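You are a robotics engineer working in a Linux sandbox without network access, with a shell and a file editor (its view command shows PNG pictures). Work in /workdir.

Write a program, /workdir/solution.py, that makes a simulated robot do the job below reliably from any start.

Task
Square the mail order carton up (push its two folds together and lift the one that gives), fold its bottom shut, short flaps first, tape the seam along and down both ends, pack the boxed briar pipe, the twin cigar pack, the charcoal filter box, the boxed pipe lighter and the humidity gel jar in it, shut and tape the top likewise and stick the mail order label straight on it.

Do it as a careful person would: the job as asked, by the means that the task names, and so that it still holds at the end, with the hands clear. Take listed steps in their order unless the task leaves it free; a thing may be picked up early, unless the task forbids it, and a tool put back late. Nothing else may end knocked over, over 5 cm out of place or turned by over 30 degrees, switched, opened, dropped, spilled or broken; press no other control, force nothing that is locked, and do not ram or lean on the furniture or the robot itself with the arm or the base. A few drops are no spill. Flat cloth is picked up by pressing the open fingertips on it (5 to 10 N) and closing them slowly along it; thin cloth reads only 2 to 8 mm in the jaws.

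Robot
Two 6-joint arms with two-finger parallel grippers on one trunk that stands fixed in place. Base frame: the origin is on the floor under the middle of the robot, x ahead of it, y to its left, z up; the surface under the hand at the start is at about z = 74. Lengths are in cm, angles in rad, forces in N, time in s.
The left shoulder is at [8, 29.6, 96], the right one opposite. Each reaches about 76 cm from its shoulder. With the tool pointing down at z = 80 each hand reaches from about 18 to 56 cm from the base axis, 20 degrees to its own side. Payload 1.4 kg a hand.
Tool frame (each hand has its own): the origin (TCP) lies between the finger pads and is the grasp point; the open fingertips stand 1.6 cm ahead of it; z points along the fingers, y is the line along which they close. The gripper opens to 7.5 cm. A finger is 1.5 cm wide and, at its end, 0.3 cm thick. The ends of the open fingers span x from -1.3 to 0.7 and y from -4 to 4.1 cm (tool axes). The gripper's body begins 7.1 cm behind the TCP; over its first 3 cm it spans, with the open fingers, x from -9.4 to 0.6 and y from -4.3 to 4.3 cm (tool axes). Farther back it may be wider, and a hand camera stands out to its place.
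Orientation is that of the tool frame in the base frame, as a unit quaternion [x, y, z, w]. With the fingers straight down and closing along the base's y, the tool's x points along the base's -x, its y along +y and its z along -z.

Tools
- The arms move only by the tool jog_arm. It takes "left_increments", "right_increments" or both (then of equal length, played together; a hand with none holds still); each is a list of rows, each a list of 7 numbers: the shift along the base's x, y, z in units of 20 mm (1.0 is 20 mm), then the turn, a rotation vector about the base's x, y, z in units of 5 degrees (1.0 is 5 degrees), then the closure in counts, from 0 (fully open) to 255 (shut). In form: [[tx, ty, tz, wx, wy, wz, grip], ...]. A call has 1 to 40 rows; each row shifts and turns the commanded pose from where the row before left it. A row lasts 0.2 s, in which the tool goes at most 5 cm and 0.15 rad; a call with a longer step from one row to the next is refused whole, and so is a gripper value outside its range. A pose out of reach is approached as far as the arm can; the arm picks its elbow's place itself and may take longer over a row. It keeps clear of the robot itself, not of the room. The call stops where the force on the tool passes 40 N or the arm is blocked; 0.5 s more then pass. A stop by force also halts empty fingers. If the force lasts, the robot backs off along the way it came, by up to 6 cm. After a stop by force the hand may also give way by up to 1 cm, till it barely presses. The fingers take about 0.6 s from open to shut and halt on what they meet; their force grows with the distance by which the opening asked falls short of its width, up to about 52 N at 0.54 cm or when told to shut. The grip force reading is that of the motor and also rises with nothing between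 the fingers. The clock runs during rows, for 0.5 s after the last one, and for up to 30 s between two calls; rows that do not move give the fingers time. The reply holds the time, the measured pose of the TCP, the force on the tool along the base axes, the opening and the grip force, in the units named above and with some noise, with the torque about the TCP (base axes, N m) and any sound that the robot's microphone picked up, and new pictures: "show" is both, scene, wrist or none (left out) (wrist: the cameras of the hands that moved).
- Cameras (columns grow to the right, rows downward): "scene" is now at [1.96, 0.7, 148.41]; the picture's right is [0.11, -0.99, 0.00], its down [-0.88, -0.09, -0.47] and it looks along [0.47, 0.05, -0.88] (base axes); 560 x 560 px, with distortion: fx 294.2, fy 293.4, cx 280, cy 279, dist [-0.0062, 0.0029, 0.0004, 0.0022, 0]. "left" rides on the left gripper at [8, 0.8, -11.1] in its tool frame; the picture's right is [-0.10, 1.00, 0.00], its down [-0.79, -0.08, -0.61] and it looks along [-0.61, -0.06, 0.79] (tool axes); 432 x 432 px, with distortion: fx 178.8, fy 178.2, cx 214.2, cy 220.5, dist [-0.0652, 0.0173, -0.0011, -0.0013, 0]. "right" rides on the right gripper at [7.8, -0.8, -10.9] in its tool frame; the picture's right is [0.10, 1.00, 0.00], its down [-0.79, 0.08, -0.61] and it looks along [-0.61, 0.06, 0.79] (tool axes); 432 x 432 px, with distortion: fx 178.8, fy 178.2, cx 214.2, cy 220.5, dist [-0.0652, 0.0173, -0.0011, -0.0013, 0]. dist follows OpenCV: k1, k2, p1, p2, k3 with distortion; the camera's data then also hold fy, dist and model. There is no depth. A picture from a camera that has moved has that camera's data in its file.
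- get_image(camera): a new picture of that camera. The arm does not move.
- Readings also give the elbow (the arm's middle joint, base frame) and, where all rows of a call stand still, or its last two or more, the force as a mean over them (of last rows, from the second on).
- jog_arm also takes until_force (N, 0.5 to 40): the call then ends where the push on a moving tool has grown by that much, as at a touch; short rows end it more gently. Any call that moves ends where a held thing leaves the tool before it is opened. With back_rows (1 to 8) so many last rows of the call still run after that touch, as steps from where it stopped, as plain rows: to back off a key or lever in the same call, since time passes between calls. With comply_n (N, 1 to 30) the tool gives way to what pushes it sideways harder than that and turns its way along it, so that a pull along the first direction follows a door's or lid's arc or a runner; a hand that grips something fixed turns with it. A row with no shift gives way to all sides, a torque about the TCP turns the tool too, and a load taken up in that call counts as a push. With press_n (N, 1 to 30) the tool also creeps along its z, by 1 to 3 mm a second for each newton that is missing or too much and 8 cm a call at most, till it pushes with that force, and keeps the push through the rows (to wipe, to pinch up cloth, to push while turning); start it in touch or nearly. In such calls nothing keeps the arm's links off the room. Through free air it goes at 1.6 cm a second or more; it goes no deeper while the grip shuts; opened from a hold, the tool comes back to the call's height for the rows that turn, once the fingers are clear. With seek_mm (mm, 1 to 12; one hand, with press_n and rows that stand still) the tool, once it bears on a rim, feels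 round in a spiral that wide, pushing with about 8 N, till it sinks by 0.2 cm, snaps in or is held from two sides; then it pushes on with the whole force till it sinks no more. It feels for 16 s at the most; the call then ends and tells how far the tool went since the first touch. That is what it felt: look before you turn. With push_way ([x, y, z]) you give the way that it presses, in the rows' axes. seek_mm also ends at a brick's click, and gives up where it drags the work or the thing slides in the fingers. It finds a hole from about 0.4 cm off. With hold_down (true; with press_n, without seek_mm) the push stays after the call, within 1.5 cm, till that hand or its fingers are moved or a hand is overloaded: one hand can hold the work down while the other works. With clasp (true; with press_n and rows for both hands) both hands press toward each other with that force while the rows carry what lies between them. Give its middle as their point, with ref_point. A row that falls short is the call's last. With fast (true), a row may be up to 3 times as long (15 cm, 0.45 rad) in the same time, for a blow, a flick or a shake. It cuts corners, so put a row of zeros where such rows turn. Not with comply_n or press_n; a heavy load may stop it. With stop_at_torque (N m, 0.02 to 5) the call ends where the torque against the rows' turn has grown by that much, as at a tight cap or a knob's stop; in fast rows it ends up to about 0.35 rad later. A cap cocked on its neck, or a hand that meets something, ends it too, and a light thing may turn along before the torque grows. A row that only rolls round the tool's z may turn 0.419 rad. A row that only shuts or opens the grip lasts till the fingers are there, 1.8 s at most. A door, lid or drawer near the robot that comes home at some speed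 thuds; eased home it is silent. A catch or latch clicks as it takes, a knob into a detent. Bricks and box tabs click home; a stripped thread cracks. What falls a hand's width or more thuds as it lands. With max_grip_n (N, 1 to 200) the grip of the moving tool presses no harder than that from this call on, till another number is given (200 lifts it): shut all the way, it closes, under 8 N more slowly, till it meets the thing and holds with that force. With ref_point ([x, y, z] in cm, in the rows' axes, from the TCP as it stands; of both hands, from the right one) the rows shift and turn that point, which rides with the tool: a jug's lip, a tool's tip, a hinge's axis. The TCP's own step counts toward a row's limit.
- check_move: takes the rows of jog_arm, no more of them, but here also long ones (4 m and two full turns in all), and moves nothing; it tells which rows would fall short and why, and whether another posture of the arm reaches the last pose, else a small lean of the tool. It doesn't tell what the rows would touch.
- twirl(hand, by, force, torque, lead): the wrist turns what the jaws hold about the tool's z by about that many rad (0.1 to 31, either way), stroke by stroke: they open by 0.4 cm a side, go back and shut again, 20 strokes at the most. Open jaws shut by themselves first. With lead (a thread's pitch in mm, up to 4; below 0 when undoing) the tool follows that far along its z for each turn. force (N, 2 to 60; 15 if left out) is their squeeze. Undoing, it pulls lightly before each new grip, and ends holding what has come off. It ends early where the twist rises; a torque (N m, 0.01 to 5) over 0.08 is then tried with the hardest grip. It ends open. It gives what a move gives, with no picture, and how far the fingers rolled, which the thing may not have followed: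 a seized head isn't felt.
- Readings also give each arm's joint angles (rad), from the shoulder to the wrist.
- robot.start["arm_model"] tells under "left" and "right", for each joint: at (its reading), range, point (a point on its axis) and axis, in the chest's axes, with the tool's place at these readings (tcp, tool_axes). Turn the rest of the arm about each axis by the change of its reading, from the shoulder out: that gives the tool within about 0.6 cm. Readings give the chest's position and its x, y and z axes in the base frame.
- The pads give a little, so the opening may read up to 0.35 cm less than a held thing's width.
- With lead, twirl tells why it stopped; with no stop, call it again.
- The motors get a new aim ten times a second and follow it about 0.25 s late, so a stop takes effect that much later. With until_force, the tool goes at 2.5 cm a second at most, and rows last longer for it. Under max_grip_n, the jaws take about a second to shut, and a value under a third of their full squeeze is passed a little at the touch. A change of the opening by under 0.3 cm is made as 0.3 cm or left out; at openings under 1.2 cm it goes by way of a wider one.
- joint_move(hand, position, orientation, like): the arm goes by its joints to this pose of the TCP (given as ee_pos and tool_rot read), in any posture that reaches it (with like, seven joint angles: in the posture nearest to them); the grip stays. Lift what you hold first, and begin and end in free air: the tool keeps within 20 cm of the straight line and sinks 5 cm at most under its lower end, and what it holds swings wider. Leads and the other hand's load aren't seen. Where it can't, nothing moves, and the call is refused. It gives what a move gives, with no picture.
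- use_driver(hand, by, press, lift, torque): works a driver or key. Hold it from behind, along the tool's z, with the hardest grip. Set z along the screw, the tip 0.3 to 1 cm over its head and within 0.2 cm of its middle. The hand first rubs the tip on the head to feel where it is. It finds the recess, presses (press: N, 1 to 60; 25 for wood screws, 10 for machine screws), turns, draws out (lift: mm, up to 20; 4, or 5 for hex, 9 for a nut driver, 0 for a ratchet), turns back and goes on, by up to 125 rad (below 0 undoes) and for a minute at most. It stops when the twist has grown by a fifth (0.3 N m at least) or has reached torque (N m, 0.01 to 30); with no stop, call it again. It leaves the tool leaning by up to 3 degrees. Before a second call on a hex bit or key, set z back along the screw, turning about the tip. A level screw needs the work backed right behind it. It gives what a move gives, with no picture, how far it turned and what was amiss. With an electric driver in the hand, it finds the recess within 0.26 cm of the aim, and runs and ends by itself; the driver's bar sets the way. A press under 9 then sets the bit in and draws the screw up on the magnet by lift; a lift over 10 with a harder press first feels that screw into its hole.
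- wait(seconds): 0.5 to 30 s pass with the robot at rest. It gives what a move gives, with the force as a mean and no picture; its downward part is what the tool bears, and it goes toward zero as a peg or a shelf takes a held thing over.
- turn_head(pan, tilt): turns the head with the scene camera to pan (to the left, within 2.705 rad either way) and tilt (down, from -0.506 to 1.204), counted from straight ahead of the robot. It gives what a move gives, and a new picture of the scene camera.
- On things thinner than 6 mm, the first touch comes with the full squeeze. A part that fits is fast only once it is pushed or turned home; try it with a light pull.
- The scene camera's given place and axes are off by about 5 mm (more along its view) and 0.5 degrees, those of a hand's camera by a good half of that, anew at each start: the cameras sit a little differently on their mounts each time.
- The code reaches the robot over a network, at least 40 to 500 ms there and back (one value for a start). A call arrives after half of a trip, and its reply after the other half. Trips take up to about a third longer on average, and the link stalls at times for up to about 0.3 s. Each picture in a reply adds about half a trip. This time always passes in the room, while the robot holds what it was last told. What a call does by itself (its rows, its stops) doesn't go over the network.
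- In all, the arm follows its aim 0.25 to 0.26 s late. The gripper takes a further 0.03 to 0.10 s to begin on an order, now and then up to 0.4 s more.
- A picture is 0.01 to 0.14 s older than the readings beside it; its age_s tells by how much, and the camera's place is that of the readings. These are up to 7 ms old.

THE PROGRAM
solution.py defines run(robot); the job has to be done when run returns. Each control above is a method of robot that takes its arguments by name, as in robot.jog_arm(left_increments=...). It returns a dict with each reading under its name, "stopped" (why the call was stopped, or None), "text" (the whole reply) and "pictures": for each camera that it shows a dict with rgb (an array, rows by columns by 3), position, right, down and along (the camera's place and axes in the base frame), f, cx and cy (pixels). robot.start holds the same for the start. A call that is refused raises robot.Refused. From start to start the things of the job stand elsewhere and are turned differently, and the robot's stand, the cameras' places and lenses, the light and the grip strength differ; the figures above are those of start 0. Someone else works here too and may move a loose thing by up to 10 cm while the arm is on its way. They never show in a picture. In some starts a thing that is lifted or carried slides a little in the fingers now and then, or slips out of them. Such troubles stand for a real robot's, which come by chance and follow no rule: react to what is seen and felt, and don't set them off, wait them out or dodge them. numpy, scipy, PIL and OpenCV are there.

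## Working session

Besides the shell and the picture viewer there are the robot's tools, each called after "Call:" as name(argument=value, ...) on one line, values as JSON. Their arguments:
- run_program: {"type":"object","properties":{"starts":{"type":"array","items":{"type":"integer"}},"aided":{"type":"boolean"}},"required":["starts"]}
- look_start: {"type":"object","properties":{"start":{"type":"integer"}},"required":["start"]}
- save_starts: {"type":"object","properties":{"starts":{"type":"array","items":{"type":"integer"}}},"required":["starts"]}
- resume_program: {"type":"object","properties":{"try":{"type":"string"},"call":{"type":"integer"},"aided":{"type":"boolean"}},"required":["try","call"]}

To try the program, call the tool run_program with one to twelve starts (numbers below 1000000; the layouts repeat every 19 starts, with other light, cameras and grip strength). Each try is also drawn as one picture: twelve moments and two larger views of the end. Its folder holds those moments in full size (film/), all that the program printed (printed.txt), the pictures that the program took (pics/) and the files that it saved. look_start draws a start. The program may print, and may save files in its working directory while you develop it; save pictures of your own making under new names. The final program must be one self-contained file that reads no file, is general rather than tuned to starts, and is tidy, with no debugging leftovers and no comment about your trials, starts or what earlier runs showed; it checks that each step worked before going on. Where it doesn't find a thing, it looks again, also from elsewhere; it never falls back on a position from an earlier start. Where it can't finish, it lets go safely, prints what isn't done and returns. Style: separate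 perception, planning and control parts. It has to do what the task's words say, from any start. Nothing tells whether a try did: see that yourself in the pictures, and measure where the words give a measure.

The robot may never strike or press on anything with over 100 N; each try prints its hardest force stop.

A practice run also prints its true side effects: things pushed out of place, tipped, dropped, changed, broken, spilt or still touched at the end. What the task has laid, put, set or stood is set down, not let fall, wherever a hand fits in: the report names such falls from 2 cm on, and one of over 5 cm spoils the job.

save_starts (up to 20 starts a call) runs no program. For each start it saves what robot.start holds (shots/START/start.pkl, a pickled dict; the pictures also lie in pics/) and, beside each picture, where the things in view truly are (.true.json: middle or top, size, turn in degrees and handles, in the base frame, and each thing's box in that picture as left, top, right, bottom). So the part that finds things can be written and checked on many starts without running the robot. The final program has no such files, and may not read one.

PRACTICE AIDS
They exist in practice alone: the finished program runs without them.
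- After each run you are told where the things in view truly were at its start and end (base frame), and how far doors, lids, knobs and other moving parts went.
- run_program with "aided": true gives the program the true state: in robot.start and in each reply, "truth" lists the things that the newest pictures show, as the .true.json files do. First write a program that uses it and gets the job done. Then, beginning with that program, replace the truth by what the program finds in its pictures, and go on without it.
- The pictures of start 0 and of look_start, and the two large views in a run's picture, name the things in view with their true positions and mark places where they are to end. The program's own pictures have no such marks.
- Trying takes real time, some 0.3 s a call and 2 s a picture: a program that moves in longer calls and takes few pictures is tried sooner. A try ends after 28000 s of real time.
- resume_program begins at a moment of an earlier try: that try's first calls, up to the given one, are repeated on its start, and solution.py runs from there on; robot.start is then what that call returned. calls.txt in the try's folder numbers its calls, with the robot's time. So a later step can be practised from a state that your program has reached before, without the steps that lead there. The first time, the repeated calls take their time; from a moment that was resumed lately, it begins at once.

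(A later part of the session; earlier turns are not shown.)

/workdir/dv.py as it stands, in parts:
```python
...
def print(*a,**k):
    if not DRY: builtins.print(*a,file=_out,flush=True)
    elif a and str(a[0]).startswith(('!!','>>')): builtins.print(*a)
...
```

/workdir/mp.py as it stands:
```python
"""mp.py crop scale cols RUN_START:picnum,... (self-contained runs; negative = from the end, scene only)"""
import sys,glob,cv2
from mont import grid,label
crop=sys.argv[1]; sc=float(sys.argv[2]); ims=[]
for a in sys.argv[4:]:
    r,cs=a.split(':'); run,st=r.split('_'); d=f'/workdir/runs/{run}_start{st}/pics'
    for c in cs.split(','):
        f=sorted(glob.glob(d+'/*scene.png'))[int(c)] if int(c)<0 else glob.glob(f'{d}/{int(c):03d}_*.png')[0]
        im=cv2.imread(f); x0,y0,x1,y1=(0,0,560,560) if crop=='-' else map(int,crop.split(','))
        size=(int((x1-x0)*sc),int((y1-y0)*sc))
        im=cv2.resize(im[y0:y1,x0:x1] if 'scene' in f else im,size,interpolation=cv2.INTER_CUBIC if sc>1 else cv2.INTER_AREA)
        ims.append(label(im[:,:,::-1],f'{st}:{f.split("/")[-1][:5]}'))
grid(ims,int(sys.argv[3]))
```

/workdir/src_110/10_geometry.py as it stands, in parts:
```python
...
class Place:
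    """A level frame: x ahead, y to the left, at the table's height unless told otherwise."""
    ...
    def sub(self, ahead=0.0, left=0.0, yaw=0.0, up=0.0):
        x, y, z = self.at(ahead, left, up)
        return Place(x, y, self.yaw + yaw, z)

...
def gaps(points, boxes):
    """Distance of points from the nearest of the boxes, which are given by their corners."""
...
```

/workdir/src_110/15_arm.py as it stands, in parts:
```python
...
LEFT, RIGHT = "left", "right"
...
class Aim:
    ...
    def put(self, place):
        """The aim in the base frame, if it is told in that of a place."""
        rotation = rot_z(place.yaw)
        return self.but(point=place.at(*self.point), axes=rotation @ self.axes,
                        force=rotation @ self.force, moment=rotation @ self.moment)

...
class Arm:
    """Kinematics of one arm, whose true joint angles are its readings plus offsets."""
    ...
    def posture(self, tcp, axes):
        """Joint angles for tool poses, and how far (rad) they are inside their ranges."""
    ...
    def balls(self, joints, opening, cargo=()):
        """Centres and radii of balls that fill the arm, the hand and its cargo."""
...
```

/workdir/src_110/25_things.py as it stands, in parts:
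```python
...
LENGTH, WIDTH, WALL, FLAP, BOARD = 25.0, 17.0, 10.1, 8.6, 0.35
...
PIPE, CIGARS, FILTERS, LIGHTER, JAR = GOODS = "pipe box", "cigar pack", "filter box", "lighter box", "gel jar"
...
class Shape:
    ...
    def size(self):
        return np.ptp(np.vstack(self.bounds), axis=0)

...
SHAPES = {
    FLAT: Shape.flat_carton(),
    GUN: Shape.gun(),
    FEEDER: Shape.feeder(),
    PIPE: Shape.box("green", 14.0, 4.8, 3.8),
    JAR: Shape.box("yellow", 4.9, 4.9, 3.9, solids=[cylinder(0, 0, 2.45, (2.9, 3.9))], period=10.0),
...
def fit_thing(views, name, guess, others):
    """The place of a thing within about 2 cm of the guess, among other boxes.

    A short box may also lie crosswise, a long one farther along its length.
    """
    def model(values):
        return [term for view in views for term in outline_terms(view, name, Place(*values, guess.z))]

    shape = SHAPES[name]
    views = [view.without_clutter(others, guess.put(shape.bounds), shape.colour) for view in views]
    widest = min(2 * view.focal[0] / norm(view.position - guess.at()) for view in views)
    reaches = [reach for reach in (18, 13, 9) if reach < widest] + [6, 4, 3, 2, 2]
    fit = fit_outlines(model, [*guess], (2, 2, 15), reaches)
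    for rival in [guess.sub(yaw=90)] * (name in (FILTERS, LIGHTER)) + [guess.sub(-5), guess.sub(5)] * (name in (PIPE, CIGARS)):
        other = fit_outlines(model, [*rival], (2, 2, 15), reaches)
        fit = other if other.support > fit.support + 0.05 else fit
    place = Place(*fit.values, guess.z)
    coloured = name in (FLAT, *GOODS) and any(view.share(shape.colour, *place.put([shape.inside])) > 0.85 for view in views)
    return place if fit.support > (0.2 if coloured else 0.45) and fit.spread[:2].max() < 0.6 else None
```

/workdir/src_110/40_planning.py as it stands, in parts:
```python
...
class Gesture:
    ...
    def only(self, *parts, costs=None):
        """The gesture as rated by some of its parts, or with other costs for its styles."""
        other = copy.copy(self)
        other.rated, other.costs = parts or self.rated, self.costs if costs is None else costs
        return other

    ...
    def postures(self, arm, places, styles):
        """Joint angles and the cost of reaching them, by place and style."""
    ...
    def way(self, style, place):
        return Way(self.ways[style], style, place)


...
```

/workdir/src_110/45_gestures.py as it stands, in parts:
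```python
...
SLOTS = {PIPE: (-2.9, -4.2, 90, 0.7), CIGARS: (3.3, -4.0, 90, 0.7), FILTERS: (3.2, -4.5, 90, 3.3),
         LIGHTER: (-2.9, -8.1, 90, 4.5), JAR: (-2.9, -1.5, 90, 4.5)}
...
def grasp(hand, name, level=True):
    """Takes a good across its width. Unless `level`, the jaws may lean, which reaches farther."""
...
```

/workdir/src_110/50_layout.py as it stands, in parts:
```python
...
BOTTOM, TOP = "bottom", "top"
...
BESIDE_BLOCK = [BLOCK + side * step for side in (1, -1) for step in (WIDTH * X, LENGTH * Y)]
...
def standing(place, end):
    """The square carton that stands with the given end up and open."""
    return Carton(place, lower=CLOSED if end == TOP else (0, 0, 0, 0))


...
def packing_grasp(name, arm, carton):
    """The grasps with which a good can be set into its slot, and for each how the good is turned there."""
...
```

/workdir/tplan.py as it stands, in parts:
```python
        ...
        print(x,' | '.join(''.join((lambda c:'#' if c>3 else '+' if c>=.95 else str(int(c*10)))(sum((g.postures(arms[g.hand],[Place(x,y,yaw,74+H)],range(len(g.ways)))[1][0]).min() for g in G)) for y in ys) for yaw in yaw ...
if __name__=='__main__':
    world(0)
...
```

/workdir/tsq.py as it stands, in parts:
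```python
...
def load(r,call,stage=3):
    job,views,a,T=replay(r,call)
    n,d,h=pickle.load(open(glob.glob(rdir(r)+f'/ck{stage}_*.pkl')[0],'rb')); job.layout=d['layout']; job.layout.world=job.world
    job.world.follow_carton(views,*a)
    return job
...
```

View /workdir/v/a.png

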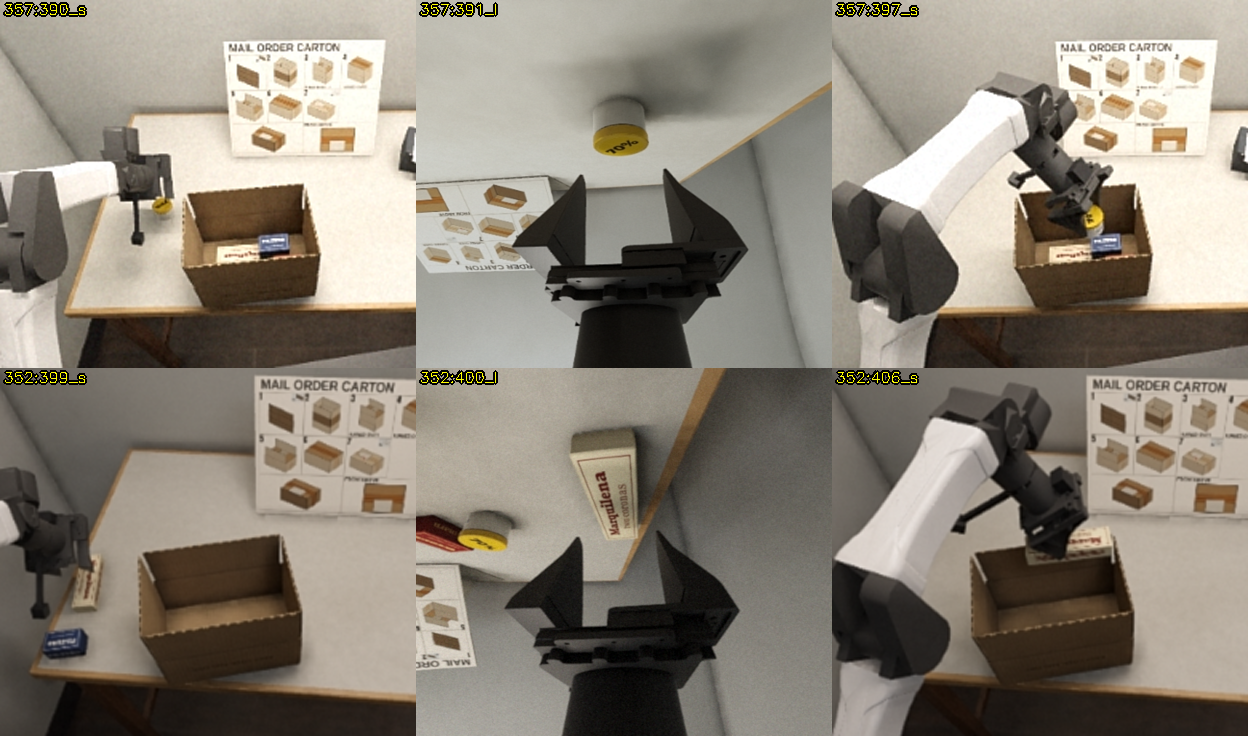

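```bash
cd /workdir && cat src/50_layout.py; sed -n 1,135p src/40_planning.py
```

```text
# ======================================================================================
# Planning: the layout of the work
# ======================================================================================

BOTTOM, TOP = "bottom", "top"
CLOSED, AJAR = (90, 90, 90, 90), (37, 86, 44, 86)
OPENED_SHEAR, STANDING_SHEAR = 48, {BOTTOM: 60, TOP: 90}
# The tall carton hangs askew from its flap, and so comes to stand a little farther off.
SETTING_DRIFT = {BOTTOM: 1.0, TOP: 0.0}
# The carton slides into its taping place as its long flaps are pressed shut.
PRESSING_OFFSET = {BOTTOM: (2.2, -2.0, 6), TOP: (0.5, -0.8, 2)}
# The empty carton, which stands on its flaps, gives way sideways as the tape gun nears the seam's end.
SEAM_DRIFT = {BOTTOM: -0.7, TOP: -0.2}
DEEPEST_FOLD, SPRING_BACK = {BOTTOM: 140, TOP: 110}, 0.53
ORIGIN = Place(0, 0, 0, 0)
BLOCK = corners((-WIDTH / 2, WIDTH / 2), (-LENGTH / 2, LENGTH / 2), (0, WALL + FLAP))
# All that lies beside the open carton is barred to a hand that reaches in.
BESIDE_BLOCK = [BLOCK + side * step for side in (1, -1) for step in (WIDTH * X, LENGTH * Y)]
LYING_BLOCK = corners((-WALL / 2 - FLAP, WALL / 2), (-LENGTH / 2, LENGTH / 2), (0, WIDTH))


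def standing(place, end):
    """The square carton that stands with the given end up and open."""
    return Carton(place, lower=CLOSED if end == TOP else (0, 0, 0, 0))


@functools.lru_cache(maxsize=None)
def slot_grasp(name):
    """The left hand's grasps, each at the cost of fitting the hand into the carton at the good's slot."""
    gesture, balls, rooms = grasp(LEFT, name), hand_balls(SIDE[LEFT], SHAPES[name].size[1] + 1), []
    for style in range(len(gesture.ways)):
        aims = gesture.way(style, ORIGIN.sub(*SLOTS[name]))["set"]
        rooms.append((gaps(np.array([aim.tcp + balls[:, :3] @ aim.axes.T for aim in aims]), BESIDE_BLOCK) - balls[:, 3]).min())
    return gesture.only(costs=gesture.costs + shortfall(np.array(rooms) + 0.3, 1.0))


def packing_grasp(name, arm, carton):
    """The grasps with which a good can be set into its slot, and for each how the good is turned there."""
    gesture, slot = grasp(LEFT, name), carton.place.sub(*SLOTS[name])
    turns = np.unique([style["yaw"] for style in gesture.styles])
    walls = carton.solids + carton.place.put(BESIDE_BLOCK)
    costs = np.array([gesture.only("set").rate(arm, slot.sub(yaw=yaw), TRUNK, walls) for yaw in turns])
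    return gesture.only("enter", costs=costs.min(0) * (1 + 4 * (costs.min(0) > costs.min() + 1))), turns[costs.argmin(0)]


def flap_lift(carton):
    """The gesture that stands the lying carton up, its frame, and that frame's offset from the new place."""
    back, height = carton.height - WALL / 2, WIDTH * sind(carton.shear) + 1.5 * BOARD
    return lift_flap(back, height), carton.place.sub(left=-WIDTH * cosd(carton.shear)), WIDTH / 2 + 0.2 - back - height


def beside_tape_gun(gesture, arms, rim):
    """A gesture of the left hand, at the cost of staying clear of the gun's run. Arms that push need more room."""
    run, pressing = run_tape(), gesture is press_long_flaps()
    early = [("press", 1.0, ("enter", "first wall", "first half"))]
    late = [("enter", 2.5, ("second half",)), ("press", 4.5, ("second edge", "second wall", "cut", "leave"))]
    for part, margin, meanwhile in early if pressing else late:
        centres, radii = run.only(*meanwhile).swept(arms[RIGHT], rim, 0)
        gesture = gesture.only("enter", costs=gesture.only(part).rate(arms[LEFT], rim, other=(centres, radii + margin * (radii > 0))))
    return gesture


def near(place):
    return lambda spot: norm(spot.at() - place.at()) / 60 + abs(spot.yaw - place.yaw) / 200


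class Layout:
    """Where the carton is opened, set up, folded, taped and laid down, and the room that this takes."""

    def __init__(self, world, arms):
        self.world, self.arms = world, arms
        self.setting, self.folding, self.taping, self.berths, self.busy = {}, {}, {}, {}, []
        for end in (BOTTOM, TOP):
            rim = (0, 0, 0, standing(ORIGIN, end).height)
            gestures = [hold_far_flap().only("rest"), pinch_near_flap(), fold_short_flap(RIGHT, DEEPEST_FOLD[end]),
                        bridge_short_flaps(), draw_far_flap()]
            self.folding[end] = self.reserve([BLOCK], range(0, 31, 5), [(gesture, rim) for gesture in gestures])
            self.setting[end] = self.reserve_for_setting(end)
            before = (*PRESSING_OFFSET[end], rim[3])
            demands = [(pinch_near_flap().only("rest", "leave"), before), (press_long_flaps(), before),
                       *((run_tape(), np.add(rim, (0, 0, turned, 0))) for turned in (0, 5 if end == BOTTOM else 2))]
            demands += {BOTTOM: [(tongs(hand).only("enter"), ()) for hand in SIDE],
                        TOP: [(carry_label().only("lay", "rub"), np.add(rim, LABEL_SPOT))]}[end]
            blocks = [BLOCK, *ORIGIN.sub(*PRESSING_OFFSET[end]).put([BLOCK])]
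            yaws = range(40, 59 if end == BOTTOM else 62, 3)
            self.taping[end] = self.reserve(blocks, yaws, demands, functools.partial(self.steadying, end), bias=self.crossing)
        lift = self.lift_to_setting(Carton(ORIGIN, lying=True, lower=CLOSED), TOP)
        demands = [(tongs(hand).only("lower", costs=tongs(hand).only("enter").rate(arms[hand], self.taping[BOTTOM])), ())
                   for hand in SIDE] + [(lift, ())]
        self.lying = self.reserve([LYING_BLOCK], range(-10, 41, 10), demands, bias=near(self.taping[BOTTOM].toward(self.setting[TOP], 0.5)))
        self.opening = self.reserve_for_opening(world.places[FLAT])
        for name in (CIGARS, PIPE):
            self.berths[name] = self.reserve_berth(name)

    @property
    def packing_block(self):
        return self.setting[TOP].put([BLOCK])

    def crossing(self, spot):
        """The cost of a seam that points at the left arm, so that the tape gun ends its run there."""
        return 1.2 * shortfall(spot.local(self.arms[LEFT].shoulder)[0] + 4, 20)

    def steadying(self, end, spot):
        return beside_tape_gun(steady_carton(), self.arms, standing(spot.sub(yaw=-3), end).rim).costs.min()

    def room_for_goods(self, spots):
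        return TABLE_SIZE[1] / 2 - self.world.table.local(np.array([spot.at() for spot in spots]))[:, 1]

    def reserve(self, blocks, yaws, demands, extra=None, bias=None, **stance):
        spots, obstacles = spots_around(np.arange(34, 52, 2), np.arange(-24, 13, 2), yaws), self.world.obstacles(but=(FLAT, *GOODS))
        costs = footing(self.world, spots, blocks, obstacles, **stance)
        for name in GOODS:
            costs += [0.15 * (gaps(self.world.places[name].at(), spot.put(blocks)) < 6) for spot in spots]
        costs += 0.5 * shortfall(self.room_for_goods(spots), 48)
        if bias:
            costs += [bias(spot) for spot in spots]
        place, _ = choose_place(spots, costs, demands, self.arms, obstacles, extra)
        self.keep_clear(place.put(blocks), [(gesture, place.sub(*offset)) for gesture, offset in demands])
        return place

    def reserve_for_setting(self, end):
        """Where the hands' reach asks for it, the carton may stand right at the table's edge."""
        rim = (SETTING_DRIFT[end], 0, 0, standing(ORIGIN, end).height)
        demands = [(hold_far_flap().only("enter"), rim), (fold_short_flap(LEFT, DEEPEST_FOLD[end], STANDING_SHEAR[end]), rim)]
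        demands += [(slot_grasp(name).only("set"), slot) for name, slot in SLOTS.items() if end == TOP]
        return self.reserve([BLOCK], np.arange(-15, 21, 2.5), demands, bias=near(self.folding[end]), caution=0.7)

    def lift_to_setting(self, carton, end):
        """The lift of the lying carton, at the cost of setting it down in its place."""
        rim, obstacles = standing(self.setting[end], end).rim, self.world.obstacles(but=(FLAT, *GOODS))
        return flap_lift(carton)[0].only(costs=hold_far_flap().rate(self.arms[RIGHT], rim, obstacles))

    def reserve_for_opening(self, flat):
        lying = Carton(ORIGIN, lying=True, shear=OPENED_SHEAR)
        lift, (_, start, ahead) = self.lift_to_setting(lying, BOTTOM), flap_lift(lying)
        demands = [(push_fold(hand).only("enter", "brace", "crack", "open", "leave"), ()) for hand in SIDE] + [(lift, tuple(start))]
        sheet, back = SHAPES[FLAT].bounds, lying.height - WALL / 2
        obstacles, near_by = self.world.obstacles(but=(FLAT, *GOODS)), self.world.bounds(but=(FLAT, *GOODS))

        def on_the_way(spot):
            stations = [flat.toward(spot, part) for part in np.linspace(0, 1, 7)]
            costs = [np.max([drag(hand, True).rate(self.arms[hand], station, obstacles) for station in stations[::3]], 0) for hand in SIDE]
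            room = min(gaps(*station.put([filled(sheet, 1.5)]), near_by).min() for station in stations[1:])
            return np.min(costs, 1).sum() + 2 * shortfall(room, 1.0)

        place = self.reserve(sheet, range(-30, 21, 5), demands, on_the_way, near(flat), support=corners((-6, back), (-12, 12), (0,)))
        edge = corners((back - 6, back), (-LENGTH / 2, LENGTH), (3, 5))
        sweep = [place.sub(*start).toward(self.setting[BOTTOM].sub(ahead), part).put([edge])[0] for part in np.linspace(0.2, 1, 5)]
        self.keep_clear(sweep + flat.toward(place, 0.5).put(sheet) + self.setting[BOTTOM].sub(left=5).put([BLOCK]))
        return place

    def keep_clear(self, boxes, gestures=()):
        points = filled(boxes, 2.5)
        self.busy.append(np.c_[points, np.full(len(points), 1.0)])
        for gesture, place in gestures:
            arm = self.arms[gesture.hand]
            style = gesture.rate(arm, place, self.world.obstacles(but=(FLAT, *GOODS))).argmin()
            self.busy.append(np.c_[gesture.swept(arm, place, style)])

    def staging_spots(self, name):
        spots = spots_around(np.arange(20, 68, 2.5), np.arange(4, 62, 2.5), (0,) if name == JAR else range(-90, 90, 30))
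        return [spot for spot in spots if self.world.room_on_table(spot.at()) > 3]

    def reserve_berth(self, name):
        """Keeps room for a long box, from where it can be packed."""
        spots, obstacles = [self.world.places[name]] + self.staging_spots(name), self.world.obstacles(but=(FLAT, *GOODS))
        costs = 3 * self.hindrance(name, spots) + footing(self.world, spots, SHAPES[name].bounds, obstacles)
        costs[1:] += 0.3 + self.room_for_goods(spots[1:]) / 100
        return choose_place(spots, costs, [(self.grasp_for_packing(name), ())], self.arms, obstacles + self.packing_block)[0]

    def hindrance(self, name, spots):
        """How much a good is in the way of the work, or of another good's berth, on each spot."""
        berths = [filled(spot.put(SHAPES[other].bounds), 2.5) for other, spot in self.berths.items() if other != name]
        balls = np.vstack(self.busy + [np.pad(points, ((0, 0), (0, 1))) for points in berths])
        balls = balls[balls[:, 2] - balls[:, 3] < TABLE_Z + 7]
        return np.array([shortfall((gaps(balls[:, :3], spot.put(SHAPES[name].bounds)) - balls[:, 3]).min(), 3.0) for spot in spots])

    def grasp_for_packing(self, name):
        return packing_grasp(name, self.arms[LEFT], standing(self.setting[TOP], TOP))[0]

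    def is_aside(self, name):
        return self.hindrance(name, [self.world.places[name]])[0] < 0.4

    def is_handy(self, name):
        """Whether a good can be packed from where it lies."""
        gesture, obstacles = self.grasp_for_packing(name), self.world.obstacles(but=(FLAT, name)) + self.packing_block
        return gesture.rate(self.arms[LEFT], self.world.places[name], obstacles).min() < gesture.costs.min() + 0.7

    def plan_shift(self, name, gesture, spots, costs, next_gesture, slack=DOABLE, reserved=()):
        """A spot to which the gesture can carry a thing, and at which the next gesture is done well."""
        arm, obstacles = self.arms[gesture.hand], self.world.obstacles(but=(name,), carton=True)
        taken = gesture.only(costs=gesture.rate(arm, self.world.places[name], obstacles))
        if taken.costs.min() > DOABLE:
            return None
        obstacles = self.world.obstacles(but=(name, FLAT)) if spots[0].z > TABLE_Z else [*obstacles, *reserved]
        costs = costs + footing(self.world, spots, SHAPES[name].bounds, obstacles, room=3.2)
        spot, cost = choose_place(spots, costs, [(taken, ()), (next_gesture, ())], self.arms, obstacles)
        if cost > taken.costs.min() + next_gesture.costs.min() + slack:
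            return None
        return gesture.only(costs=gesture.rate(arm, spot, obstacles)), spot

    def plan_staging(self, name):
        """Puts a good aside, if the carton is still flat, and best where it is handy for packing."""
        place, take, early = self.world.places[name], grasp(LEFT, name, level=False).only("enter"), FLAT in self.world.places
        spots = self.staging_spots(name)
        costs = 3 * early * self.hindrance(name, spots) + [norm(spot.at() - place.at()) / 300 for spot in spots]
        wishes = [(self.grasp_for_packing(name), 0.9 if early else DOABLE, self.packing_block)]
        if early and not self.is_aside(name):
            slack = 3 * self.hindrance(name, [place])[0]
            wishes += [(take, min(slack, 1.5), self.packing_block), (take, slack)]
        return next(filter(None, (self.plan_shift(name, take, spots, costs, *wish) for wish in wishes)), None)

    def plan_handover(self, name):
        """The right hand lays a good on the flat carton, within the left one's reach."""
        if FLAT not in self.world.places:
            return None
        spots = spots_around(range(-4, 9, 3), range(-10, 9, 3), (0,) if name == JAR else range(-90, 90, 30))
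        spots = [on_flat_carton(self.world.places[FLAT], *spot) for spot in spots]
        return self.plan_shift(name, grasp(RIGHT, name, level=False).only("enter"), spots, 0, grasp(LEFT, name).only("enter"))

    def is_in_reach(self, name):
        obstacles = self.world.obstacles(but=(name,), carton=True)
        return grasp(LEFT, name, level=False).only("enter").rate(self.arms[LEFT], self.world.places[name], obstacles).min() < DOABLE

    def plan_rake(self, name):
        """The gesture that draws a good nearer, and its frame."""
        place, plans = self.world.places[name], []
        for hand, turned in itertools.product(SIDE, range(-45, 46, 15)):
            toward = replace(place, yaw=heading(place.at() - self.arms[hand].shoulder) + turned)
            length, width, height = SHAPES[name].size
            askew = 0 if name == JAR else toward.yaw - place.yaw
            gesture = rake(hand, 0.5 / max(abs(cosd(askew)) / length, abs(sind(askew)) / width), height)
            cost = gesture.rate(self.arms[hand], toward, self.world.obstacles(but=(name,), carton=True)).min()
            drawn = [Place(*(toward.at(-way)[:2]), place.yaw) for way in (2, 4)]
            cost += 0.1 * footing(self.world, drawn, SHAPES[name].bounds, self.world.obstacles(but=(name,)), room=1).sum()
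            plans.append((cost + 0.5 * abs(cosd(askew)) + 0.3 * (hand == RIGHT), gesture, toward))
        return min(plans, key=lambda plan: plan[0])[1:]

    def better_place(self, yaws, gestures, offset, movers, effort=0.4):
        """A place that suits gestures at an offset from the rim so much better that it pays to move the carton; or None."""
        carton, obstacles = self.world.carton, self.world.obstacles()
        rim = np.array([0, 0, 0, carton.height])
        spots = spots_around(np.arange(34, 52, 2), np.arange(-30, 13, 2), yaws)
        costs = footing(self.world, spots, [BLOCK], obstacles) + [near(carton.place)(spot) for spot in spots]
        demands = [(gesture, rim + offset) for gesture in gestures]
        demands += [(mover.only(costs=mover.rate(self.arms[mover.hand], carton.rim)), rim) for mover in movers]
        spot, cost = choose_place(spots, costs, demands, self.arms, obstacles)
        staying = sum(gesture.rate(self.arms[gesture.hand], carton.rim.sub(*offset), obstacles).min() for gesture in gestures)
        return spot if cost + effort < staying else None

    def hold_for_gliding(self, place, upright=False):
        """A hold on the far flap by which the carton can be drawn to a place."""
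        hold, rim = hold_far_flap(), replace(place, z=self.world.carton.rim.z)
        costs = hold.only("rest").rate(self.arms[RIGHT], rim, self.world.obstacles())
        return hold.only("enter", costs=costs + [3 * upright * (style["last_dip"] < 86) for style in hold.styles])

    def plan_squaring(self, end):
        """The first short flap gets past the held flap only if that stands upright.

        Walls that are not yet square shear more as the carton is moved, so that is a last resort.
        """
        shear = self.world.carton.shear
        shear, effort = (90, 0.4) if shear > 80 else (shear, 5)
        gestures = self.hold_for_gliding(self.folding[end], upright=True), fold_short_flap(LEFT, DEEPEST_FOLD[end], shear)
        return self.better_place(range(-20, 31, 5), gestures, (0, 0, 0, 0), [hold_far_flap().only("rest")], effort)

    def plan_labelling(self, peeling):
        """`peeling` are the costs of the ways to hold the label."""
        return self.better_place(range(30, 106, 5), [lay_label(peeling)], LABEL_SPOT, [drag(hand, False) for hand in SIDE])

    def plan_gun_turn(self):
        """Turns the gun so that the hand can take it as it has to for taping."""
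        gun = self.world.places[GUN]
        spots = spots_around(gun.x + np.arange(-12, 7, 2), gun.y + np.arange(-10, 9, 2), gun.yaw + np.arange(0, 91, 6))
        away = np.array([norm(spot.at() - gun.at()) / 60 + (spot.yaw - gun.yaw) / 300 for spot in spots])
        return self.plan_shift(GUN, take_gun(False), spots, away + self.hindrance(GUN, spots), take_gun(True))


# ======================================================================================
# Planning: routes, styles and places
# ======================================================================================

DOABLE, HOPELESS = 2.0, 12.0


def shortfall(value, wanted):
    """0 where there is as much as wanted, 1 where there is none, and growing fast below that."""
    return np.maximum(1 - value / wanted, 0) ** 2


def ball_gaps(centres, other):
    """Distance of points from the nearest of the balls, which are given as centres and radii."""
    sizes = np.ceil(2 * other[1]) / 2
    return np.min([cKDTree(other[0][sizes == size]).query(centres, distance_upper_bound=size + 12)[0] - size
                   for size in np.unique(sizes)], 0).clip(max=12)


def plan_route(arm, start, goal, opening, cargo, obstacles, other):
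    """Postures that lead from start to goal clear of everything, or None."""
    def room(joints):
        centres, radii = arm.balls(joints, opening, cargo)
        return (np.min([gaps(centres, obstacles), centres[..., 2] - TABLE_Z, ball_gaps(centres, other) - 2], 0) - radii).min(-1)

    ends = np.array([start, goal])
    end_room = room(ends)

    def free(joints):
        away = np.abs(joints[:, None] - ends).max(-1)
        return room(joints) > np.minimum((end_room + 3 * away).min(-1) - 0.4, 1.8)

    def passable(first, second):
        return free(np.linspace(first, second, int(np.abs(second - first).max() / 0.04) + 2)).all()

    if passable(start, goal):
        return [goal]
    chance = np.random.default_rng(0)
    seeds = start + np.clip(chance.uniform(-0.4, 1.4, (260, 1)), 0, 1) * (goal - start)
    seeds += chance.normal(0, (0.3, 0.3, 0.3, 0.5, 0.4, 0.5), (260, 6)) * chance.uniform(0.1, 1.3, (260, 1))
    seeds[:, 1] -= chance.uniform(0, 0.4, 260)
    tcps, axes, _, _ = arm.chain(ends)
    escapes = [arm.reach(Aim(tcp + up * Z - back * tool[:, 2], tool, ref=ZERO))
               for tcp, tool in zip(tcps, axes) for up, back in ((4, 0), (9, 0), (0, 5), (6, 6), (14, 4))]
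    nodes = np.clip(np.vstack([escapes, seeds]), arm.low + 0.03, arm.high - 0.03)
    nodes = np.vstack([ends, nodes[free(nodes)][:90]])
    lengths = cdist(nodes, nodes, "minkowski", p=2, w=(6, 6, 4, 1, 1, 0.7)) ** 1.15
    for _ in range(300):
        distances, before = dijkstra(lengths, indices=1, return_predecessors=True)
        if np.isinf(distances[0]):
            break
        path = [0]
        while path[-1] != 1:
            path.append(before[path[-1]])
        blocked = [(i, j) for i, j in zip(path, path[1:]) if not passable(nodes[i], nodes[j])]
        if not blocked:
            return list(nodes[path[1:]])
        for i, j in blocked:
            lengths[i, j] = lengths[j, i] = 0
    return None


class Way(dict):
    """A gesture's aims by part, in one style and at one place."""

    def __init__(self, parts, style, place):
        super().__init__({part: [aim.put(place) for aim in aims] for part, aims in parts.items()})
        self.parts, self.style, self.place = parts, style, place

    def at(self, place):
        return Way(self.parts, self.style, place)

    def gliding(self, part, place):
        """The last aim of a part, as it rides with the thing to another place."""
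        return [self.parts[part][-1].put(self.place.toward(place, share)) for share in np.linspace(0, 1, 5)]


class Gesture:
    """What one hand does to a thing, told in the thing's frame, in each of several styles.

    build(**style) gives the gesture's parts as {name: [aims]}. Of the values that a
    choice may take, the earlier ones are preferred.
    """

    def __init__(self, hand, build, cargo=(), **choices):
        self.hand, self.name, self.cargo = hand, build.__qualname__, cargo
        self.styles = [dict(zip(choices, values)) for values in itertools.product(*choices.values())]
        self.costs = np.array([0.03 * sum(ranks) for ranks in itertools.product(*(range(len(c)) for c in choices.values()))])
        self.ways = [build(**style) for style in self.styles]
        self.rated = list(self.ways[0])

    def only(self, *parts, costs=None):
        """The gesture as rated by some of its parts, or with other costs for its styles."""
        other = copy.copy(self)
        other.rated, other.costs = parts or self.rated, self.costs if costs is None else costs
        return other

    def in_style(self, style):
        return self.only(costs=np.where(np.arange(len(self.ways)) == style, 0, np.inf))

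    def table(self, name, styles):
        return np.array([[getattr(aim, name) for part in self.rated for aim in self.ways[k][part]] for k in styles])

    def postures(self, arm, places, styles):
        """Joint angles and the cost of reaching them, by place and style."""
        turns = rot_z(np.array([place.yaw for place in places]))[:, None, None]
        origins = np.array([(place.x, place.y, place.z) for place in places])[:, None, None]
        tcps = (turns @ self.table("tcp", styles)[..., None])[..., 0] + origins
        joints, margins = arm.posture(tcps, turns @ self.table("axes", styles))
        slack = 0.43 * (joints[..., 2] - 0.24) ** 2
        return joints, shortfall(np.minimum(margins, slack).min(-1) + 0.05, 0.22)

    def rate(self, arm, place, obstacles=(), handled=(), other=None):
        """The cost of each style. The fingers may touch the table and what is handled, which yields once pushed."""
        styles = np.flatnonzero(np.isfinite(self.costs))
        joints, reach = (values[0] for values in self.postures(arm, [place], styles))
        best = np.argsort(reach + self.costs[styles])[:120]
        styles, joints, costs = styles[best], joints[best], np.full(len(self.ways), np.inf)
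        opening, forces = self.table("opening", styles[:1]).max(), self.table("force", styles) @ rot_z(place.yaw).T
        centres, radii = arm.balls(joints, opening, self.cargo)
        points, = place.put([self.table("point", styles)])
        near = np.minimum(gaps(centres, handled), centres[..., 2] - TABLE_Z) - radii
        near[norm(centres - points[:, :, None]) < 3.5 + opening / 4] = 9
        near[np.cumsum(norm(forces), 1) > 0] = 9
        costs[styles] = (self.costs[styles] + reach[best] + shortfall(near.min((1, 2)) + 0.6, 1.6)
                         + shortfall((gaps(centres, obstacles) - radii).min((1, 2)), 2.0))
        told = arm.balls(joints + arm.strain(joints, points, forces), opening, self.cargo)[0] if forces.any() else centres
        costs[styles] += shortfall((gaps(told, TRUNK[:1]) - radii).min((1, 2)) + 0.3, 1.0)
        if other is not None:
            costs[styles] += shortfall((ball_gaps(centres, other) - radii).min((1, 2)) + 0.5, 3.0)
        return costs

    def swept(self, arm, place, style):
        """Centres and radii of the balls of all rated postures."""
        centres, radii = arm.balls(self.postures(arm, [place], [style])[0][0, 0], SHUT, self.cargo)
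```

```bash
cd /workdir && export OMP_NUM_THREADS=1 && sed -n 10,14p src/45_gestures.py; cat tplan.py | head -30; cat lib.py; grep -h "^\(2\|10\|14\|15\) " dry_new.txt dry_old.txt dry.txt | cut -c1-200; cat > tpk.py <<'EOF'
import sys,lib
from tplan import *
def detail(name,place):
    arm=Arm(LEFT); c=standing(place,TOP)
    g,turns=packing_grasp(name,arm,c)
    walls=c.solids+c.place.put(BESIDE_BLOCK)
    out=[]
    for st in np.argsort(g.costs)[:N]:
        slot=c.place.sub(*SLOTS[name]).sub(yaw=turns[st])
        gs=grasp(LEFT,name).only('set')
        j,reach=gs.postures(arm,[slot],[st]); j=j[0,0]
        ce,ra=arm.balls(j,SHAPES[name].size[1]+.9)
        gp=gaps(ce,walls)-ra
        out.append(f"{tuple(gs.styles[st].values())} t{turns[st]} c={g.costs[st]:.1f} r={reach[0,0]:.1f} arm={gp[:,:11].min():.1f} hand={gp[:,11:].min():.1f}")
    print(f'  {name[:6]}',' | '.join(dict.fromkeys(out)))
N=3
if __name__=='__main__':
  for p in eval(sys.argv[1]):
    print(p)
    for n in SLOTS: detail(n,Place(*p))
EOF
python3 tpk.py '[(46,4,2),(44,-2,8),(36,0,8)]'
```

```text
SAG_LEVER = 2.1
GUN_CENTRE, GUN_WEIGHT = np.array([2.7, 0.2, 2.9]), 4.0
SLOTS = {PIPE: (-2.9, -4.2, 90, 0.7), CIGARS: (3.3, -4.0, 90, 0.7), FILTERS: (3.2, -4.5, 90, 3.3),
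         LIGHTER: (-2.9, -8.1, 90, 4.5), JAR: (-2.9, -1.5, 90, 4.5)}
LABEL_SPOT = (3.7, 0.0, -90, 0.3)
from tfind import *
import os
def world(k):
    if not os.path.exists('worlds.pkl'):
        o={}
        for j,d in D.items():
            V=View(d['pic']).without([PLATE],3); w=World(); w.survey(V,SHAPES); P=truthplaces(d['T']); P.pop(LEAFLET,0); w.places.update(P); o[j]=(tuple(w.table),{n:tuple(p) for n,p in w.places.items()}); print(j,set(SHAPES)-set(w.places))
        pickle.dump(o,open('worlds.pkl','wb'))
    t,P=pickle.load(open('worlds.pkl','rb'))[k]; w=World(); w.table=Place(*t); w.places={n:Place(*p) for n,p in P.items()}; return w
arms={h:Arm(h) for h in SIDE}
def chart(G,H,yaws,xs=range(48,30,-3),ys=range(8,-26,-3)):
    for x in xs:
        print(x,' | '.join(''.join((lambda c:'#' if c>3 else '+' if c>=.95 else str(int(c*10)))(sum((g.postures(arms[g.hand],[Place(x,y,yaw,74+H)],range(len(g.ways)))[1][0]).min() for g in G)) for y in ys) for yaw in yaws))
if __name__=='__main__':
    world(0)
    for H in(18.7,10.3):
        print('fold',H,(0,10,20,30,40)); chart([hold_far_flap(),fold_short_flap(LEFT,140),fold_short_flap(RIGHT,140),pinch_near_flap(),bridge_short_flaps(),draw_far_flap()],H,(0,10,20,30,40))
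        print('tape',H,(30,40,50,60,70)); chart([pinch_near_flap().only('rest','leave'),press_long_flaps(),run_tape(gun_grip())],H,(30,40,50,60,70))
    print('tongs'); chart([tongs(h) for h in SIDE],0,(10,30,40,50,60))
"""dev: loads src parts into one namespace"""
import glob
for _f in sorted(glob.glob('/workdir/'+__import__('os').environ.get('SRC','src')+'/*.py')): exec(compile(open(_f).read(),_f,'exec'))
import pickle
from mont import grid,label as caption
np.set_printoptions(precision=2,suppress=True,linewidth=190)
NAMES={'pipe box':'boxed briar pipe','cigar pack':'twin cigar pack','filter box':'charcoal filter box','lighter box':'boxed pipe lighter','gel jar':'humidity gel jar'}
def show_fit(view,terms,sc=2,crop=None,reach=2):
    im=cv2.resize(np.clip(view.rgb*190,0,255).astype(np.uint8),None,fx=sc,fy=sc,interpolation=cv2.INTER_CUBIC)
    for so,col in terms:
        o=Outline(view,so,col,reach); t=o.targets; o.first,o.second,o.part=o.trace(view,so)
        for P,c in((o.pixels(view,so),(255,0,255)),(t,(0,255,0))):
            for u,v in P: cv2.circle(im,(int(((u+.5)*sc-.5)*8),int(((v+.5)*sc-.5)*8)),6,c,-1,cv2.LINE_AA,3)
    return im if crop is None else im[int(crop[1]*sc):int(crop[3]*sc),int(crop[0]*sc):int(crop[2]*sc)]

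def good_solids(n): return SHAPES[n].solids
def jq(d,h): return np.array(d[h+'_joint angles'])[[0,1,3,4,5,6]]
def tru(d): return {t['name'].replace('mail order ','').replace('carton ',''):t for t in d.get('truth',[])}
def placed(solids,x,y,yaw): return Place(x,y,yaw).put(solids)
2 (42,10,5) gL cL fL pL move_open206r=1.9 tR hold_shut293l=1.6 pack399l=1.3
10 (46,2,0) cL lR lL stage80l=1.2 pR pL cL move_open206r=4.9 push_flap191l=1.5 tR pack399l=2.5 lL gL
14 (42,2,5) lL fL tR
15 (44,0,0) fL cL lL pL move_open206r=1.9 push_flap191l=1.5 tR pack399l=2.0 gL
2 (42,10,5) gL cL fL pL tR pack399l=1.2 
10 (46,4,0) cL lR lL stage80l=1.2 pR pL cL tR pack399l=2.1 pack399l=2.5 pack401l=1.0 lL 
14 (40,2,-5) lL fL tR pack399l=1.3 
15 (46,6,5) fL cL lL pL stage80l=1.1 tR pack399l=1.5 pack399l=2.4 lL 
2 48s gL cL fL pL pinch_far203r=2.6 tR hold_shut278l=1.6 pack364l=1.2 [38, 30, 0] tR
10 36s cL lR lL pR pL cL pinch_far203r=5.2 tR pack364l=2.1 pack364l=2.5 lL pinch_far203r=1.4 peel_labe386r=1.2 [25, 30, 0] tR
14 34s lL fL tR pack364l=1.3 [38, 30, 0] tR
15 35s fL cL lL pL pinch_far203r=2.9 tR pack364l=1.5 pack364l=2.4 lL pinch_far203r=2.2 [38, 30, 0]
(46, 4, 2)
  pipe b (-30, 0, 0, 0) t180 c=0.2 r=0.0 arm=2.3 hand=0.5 | (-30, 0, 0, 180) t0 c=0.2 r=0.0 arm=2.3 hand=0.5 | (-20, -2, 0, 0) t180 c=0.3 r=0.0 arm=2.4 hand=0.5
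  cigar  (-30, -2, 0, 0) t180 c=2.0 r=0.4 arm=-0.8 hand=-0.9 | (-30, 2, 0, 180) t0 c=2.0 r=0.4 arm=-0.8 hand=-0.9 | (-42, 2, 0, 0) t180 c=2.3 r=0.0 arm=-1.3 hand=0.3
  filter (-42, 0, 0, 180) t0 c=0.4 r=0.0 arm=0.8 hand=0.4 | (-42, 0, 0, 0) t180 c=0.4 r=0.0 arm=0.8 hand=0.4 | (-42, 2, 0, 0) t180 c=0.5 r=0.1 arm=1.0 hand=0.4
  lighte (-42, 0, 0, 180) t0 c=0.2 r=0.0 arm=3.1 hand=0.8 | (-42, 0, 0, 0) t180 c=0.2 r=0.0 arm=3.1 hand=0.8 | (-30, 0, 0, 180) t0 c=1.1 r=0.0 arm=3.8 hand=-0.5
  gel ja (-20, 0, 0, 30) t150 c=0.5 r=0.0 arm=4.4 hand=0.0 | (-20, 0, 0, 240) t300 c=0.5 r=0.0 arm=4.4 hand=0.0 | (-20, 0, 0, 330) t210 c=0.5 r=0.0 arm=4.4 hand=0.0
(44, -2, 8)
  pipe b (-30, 0, 0, 0) t180 c=0.2 r=0.0 arm=2.3 hand=0.5 | (-30, 0, 0, 180) t0 c=0.2 r=0.0 arm=2.3 hand=0.5 | (-42, -2, 0, 180) t0 c=0.4 r=0.0 arm=2.0 hand=0.5
  cigar  (-42, 2, 0, 0) t180 c=1.0 r=0.1 arm=-0.3 hand=0.3 | (-42, -2, 0, 180) t0 c=1.0 r=0.1 arm=-0.3 hand=0.3 | (-42, 0, 0, 0) t180 c=1.0 r=0.0 arm=-0.4 hand=-0.0
  filter (-42, 0, 0, 0) t180 c=0.4 r=0.0 arm=1.5 hand=0.4 | (-42, 0, 0, 180) t0 c=0.4 r=0.0 arm=1.5 hand=0.4 | (-42, 2, 0, 0) t180 c=0.5 r=0.1 arm=1.6 hand=0.4
  lighte (-42, 0, 0, 180) t0 c=0.2 r=0.0 arm=3.1 hand=0.8 | (-42, 0, 0, 0) t180 c=0.2 r=0.0 arm=3.1 hand=0.8 | (-30, 0, 0, 0) t180 c=8.4 r=0.6 arm=3.8 hand=-0.5
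  gel ja (-20, 0, 0, 0) t180 c=0.7 r=0.2 arm=4.4 hand=0.0 | (-20, 0, 0, 60) t120 c=0.7 r=0.2 arm=4.4 hand=0.0 | (-20, 0, 0, 180) t0 c=0.7 r=0.2 arm=4.4 hand=0.0
(36, 0, 8)
  pipe b (-20, 0, 0, 0) t180 c=0.2 r=0.0 arm=2.4 hand=0.5 | (-20, 0, 0, 180) t0 c=0.2 r=0.0 arm=2.4 hand=0.5 | (-10, -2, 0, 0) t180 c=0.2 r=0.0 arm=1.0 hand=0.5
  cigar  (-30, 0, 0, 0) t180 c=0.4 r=0.0 arm=0.2 hand=0.3 | (-30, 0, 0, 180) t0 c=0.4 r=0.0 arm=0.2 hand=0.3 | (-30, 2, 0, 0) t180 c=0.4 r=0.0 arm=0.3 hand=0.3
  filter (-20, 0, 0, 0) t180 c=0.3 r=0.0 arm=2.4 hand=0.4 | (-20, 0, 0, 180) t0 c=0.3 r=0.0 arm=2.4 hand=0.4 | (-30, 0, 0, 0) t180 c=0.3 r=0.0 arm=2.4 hand=0.4
  lighte (-42, 0, 0, 0) t180 c=0.2 r=0.0 arm=3.1 hand=0.8 | (-42, 0, 0, 180) t0 c=0.2 r=0.0 arm=3.1 hand=0.8 | (-30, 0, 0, 180) t0 c=1.1 r=0.0 arm=3.8 hand=-0.5
  gel ja (10, 0, 0, 90) t240 c=0.1 r=0.0 arm=2.0 hand=0.6 | (10, 0, 0, 180) t150 c=0.1 r=0.0 arm=2.0 hand=0.6 | (10, 0, 0, 270) t60 c=0.1 r=0.0 arm=2.0 hand=0.6
```

```bash
cd /workdir && export OMP_NUM_THREADS=1 && ls runs/108_start300/pics | grep png | tail -24 | tr '\n' ' '; tail -32 runs/110_start357/calls.txt | head -3; sed -n '362,380p' runs/110_start357/calls.txt; grep -n "JAR" src/25_things.py src/35_world.py; sed -n 170,182p src/35_world.py; cat > tpk2.py <<'EOF'
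from tpk import *
import json
for f in ('110_start357/pics/391_left','110_start357/pics/406_left'):
    d=json.load(open(f'runs/{f}.json')); d=d.get('camera',d) if isinstance(d.get('camera'),dict) else d
    C=np.array([d['right'],d['down'],d['along']]).T; T=np.array([[-0.10,1,0],[-.79,-.08,-.61],[-.61,-.06,.79]]).T
    R=C@T.T; print(f,np.array(d['position'])-R@[8,.8,-11.1],'z',R[:,2],'y',R[:,1])
arm=Arm(LEFT)
for p in [(46,4,2),(47,3,-2),(44,-2,8)]:
  c=standing(Place(*p),TOP); walls=c.solids+c.place.put(BESIDE_BLOCK); gs=grasp(LEFT,CIGARS).only('set'); print(p,SHAPES[CIGARS].size,SHAPES[PIPE].size,SHAPES[JAR].size,LENGTH,WIDTH)
  for st,s in enumerate(gs.styles):
    slot=c.place.sub(*SLOTS[CIGARS])
    tc=np.array([a.tcp for a in gs.way(st,slot)['set']]); ax=np.array([a.axes for a in gs.way(st,slot)['set']])
    j,m=arm.posture(tc,ax); ce,ra=arm.balls(j,SHAPES[CIGARS].size[1]+.9); gp=gaps(ce,walls)-ra
    if gp.min()>-1.0 and m[-1]>-.1: print('  ',tuple(s.values()),'margin',m,'arm %.1f hand %.1f'%(gp[:,:11].min(),gp[:,11:].min()))
EOF
python3 tpk2.py
```

```text
446_scene.png 447_left.png 449_scene.png 451_scene.png 452_left.png 458_scene.png 465_scene.png 466_left.png 468_scene.png 470_scene.png 471_left.png 477_scene.png 485_scene.png 486_left.png 492_scene.png 493_scene.png 494_scene.png 496_scene.png 497_scene.png 499_scene.png 500_scene.png 502_scene.png 504_scene.png 505_left.png 370 874.0 s jog_arm
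371 875.5 s jog_arm
372 877.0 s jog_arm
362 854.6 s jog_arm
363 857.7 s jog_arm
364 859.2 s jog_arm
365 867.0 s jog_arm
366 867.2 s get_image
367 870.7 s jog_arm
368 871.6 s jog_arm
369 872.7 s jog_arm
370 874.0 s jog_arm
371 875.5 s jog_arm
372 877.0 s jog_arm
373 880.3 s jog_arm
374 880.5 s get_image
375 880.8 s get_image
376 882.5 s jog_arm
377 884.4 s jog_arm
378 886.3 s jog_arm
379 891.2 s jog_arm
380 892.1 s joint_move
src/25_things.py:13:PIPE, CIGARS, FILTERS, LIGHTER, JAR = GOODS = "pipe box", "cigar pack", "filter box", "lighter box", "gel jar"
src/25_things.py:122:    JAR: Shape.box("yellow", 4.9, 4.9, 3.9, solids=[cylinder(0, 0, 2.45, (2.9, 3.9))], period=10.0),
        return np.median(view.sample(view.hsv, view.project(points))[:, 1])

    return all(saturation((-1, 0, 1), along) > saturation((-6, -5, 5, 6), along) + 0.06 for along in np.linspace(-10, 10, 9))


def shows_inside(view, name, carton, area=14):
    """Whether a patch of a good's colour, of at least the given area, is seen through the carton's opening."""
    mouth = view.silhouette(carton.rim.put([corners((1 - WIDTH / 2, WIDTH / 2 - 1), (1 - LENGTH / 2, LENGTH / 2 - 1), (FLAP,))]))
    pixels = (view.mask(SHAPES[name].colour) * mouth * (1 - view.hidden)).sum()
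    return pixels * (norm(view.position - carton.place.at()) / view.focal[0]) ** 2 > area


def shows_label(view, place):
110_start357/pics/391_left [61.92 22.28 82.52] z [ 0.68 -0.08 -0.72] y [ 0.1   1.   -0.02]
110_start357/pics/406_left [39.33 -1.01 97.74] z [-0.34 -0.64 -0.69] y [ 0.85 -0.53  0.07]
(46, 4, 2) [14.   4.4  2.6] [14.   4.8  3.8] [4.9 4.9 3.9] 25.0 17.0
   (-20, 0, 0, 180) margin [-0.41 -0.23  0.22  0.42  0.52] arm -0.8 hand 0.4
   (-20, 2, 0, 180) margin [-0.33  0.02  0.36  0.54  0.63] arm -0.9 hand 0.3
   (-20, -2, 0, 180) margin [-0.49 -0.31 -0.18  0.26  0.38] arm -0.7 hand -0.1
   (-30, 0, 0, 180) margin [-0.22  0.34  0.55  0.69  0.76] arm -0.7 hand 0.4
   (-30, 2, 0, 180) margin [0.05 0.38 0.58 0.74 0.83] arm -0.8 hand -0.9
   (-30, -2, 0, 180) margin [-0.28  0.18  0.45  0.59  0.67] arm -0.6 hand 0.3
   (-30, -4, 0, 180) margin [-0.36 -0.19  0.31  0.48  0.56] arm -0.5 hand -0.4
(47, 3, -2) [14.   4.4  2.6] [14.   4.8  3.8] [4.9 4.9 3.9] 25.0 17.0
   (-20, 0, 0, 180) margin [-0.52 -0.35 -0.21  0.18  0.33] arm -0.9 hand 0.3
   (-20, 2, 0, 180) margin [-0.45 -0.28  0.1   0.35  0.46] arm -1.0 hand 0.3
   (-20, -2, 0, 180) margin [-0.59 -0.42 -0.29 -0.19  0.14] arm -0.9 hand -0.1
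   (-30, 0, 0, 180) margin [-0.34 -0.05  0.35  0.51  0.59] arm -0.9 hand 0.3
   (-30, -2, 0, 180) margin [-0.4  -0.23  0.21  0.41  0.5 ] arm -0.8 hand 0.3
   (-30, -4, 0, 180) margin [-0.47 -0.3  -0.06  0.27  0.38] arm -0.7 hand -0.4
(44, -2, 8) [14.   4.4  2.6] [14.   4.8  3.8] [4.9 4.9 3.9] 25.0 17.0
   (-20, 0, 0, 180) margin [-0.51 -0.34 -0.21  0.2   0.33] arm -0.3 hand 0.3
   (-20, 2, 0, 180) margin [-0.41 -0.24  0.22  0.42  0.51] arm -0.4 hand 0.3
   (-20, -2, 0, 180) margin [-0.62 -0.45 -0.31 -0.22  0.02] arm -0.2 hand -0.1
   (-30, 0, 0, 180) margin [-0.26  0.24  0.49  0.62  0.69] arm -0.1 hand 0.3
   (-30, 2, 0, 180) margin [-0.03  0.42  0.62  0.74  0.81] arm -0.2 hand -0.9
   (-30, -2, 0, 180) margin [-0.35 -0.19  0.31  0.48  0.56] arm 0.0 hand 0.3
   (-30, -4, 0, 180) margin [-0.46 -0.29 -0.    0.28  0.39] arm 0.1 hand -0.4
   (-42, 0, 0, 180) margin [0.49 0.71 0.84 0.85 0.85] arm -0.4 hand -0.0
   (-42, -2, 0, 180) margin [0.34 0.59 0.75 0.84 0.86] arm -0.3 hand 0.3
   (-42, -4, 0, 180) margin [0.13 0.46 0.63 0.73 0.78] arm -0.2 hand 0.3
```

```bash
cd /workdir && python3 mp.py 215,225,305,305 4.5 3 110_357:397,405,412 108_300:477,485,486
```

```text
(720, 1215, 3)
```

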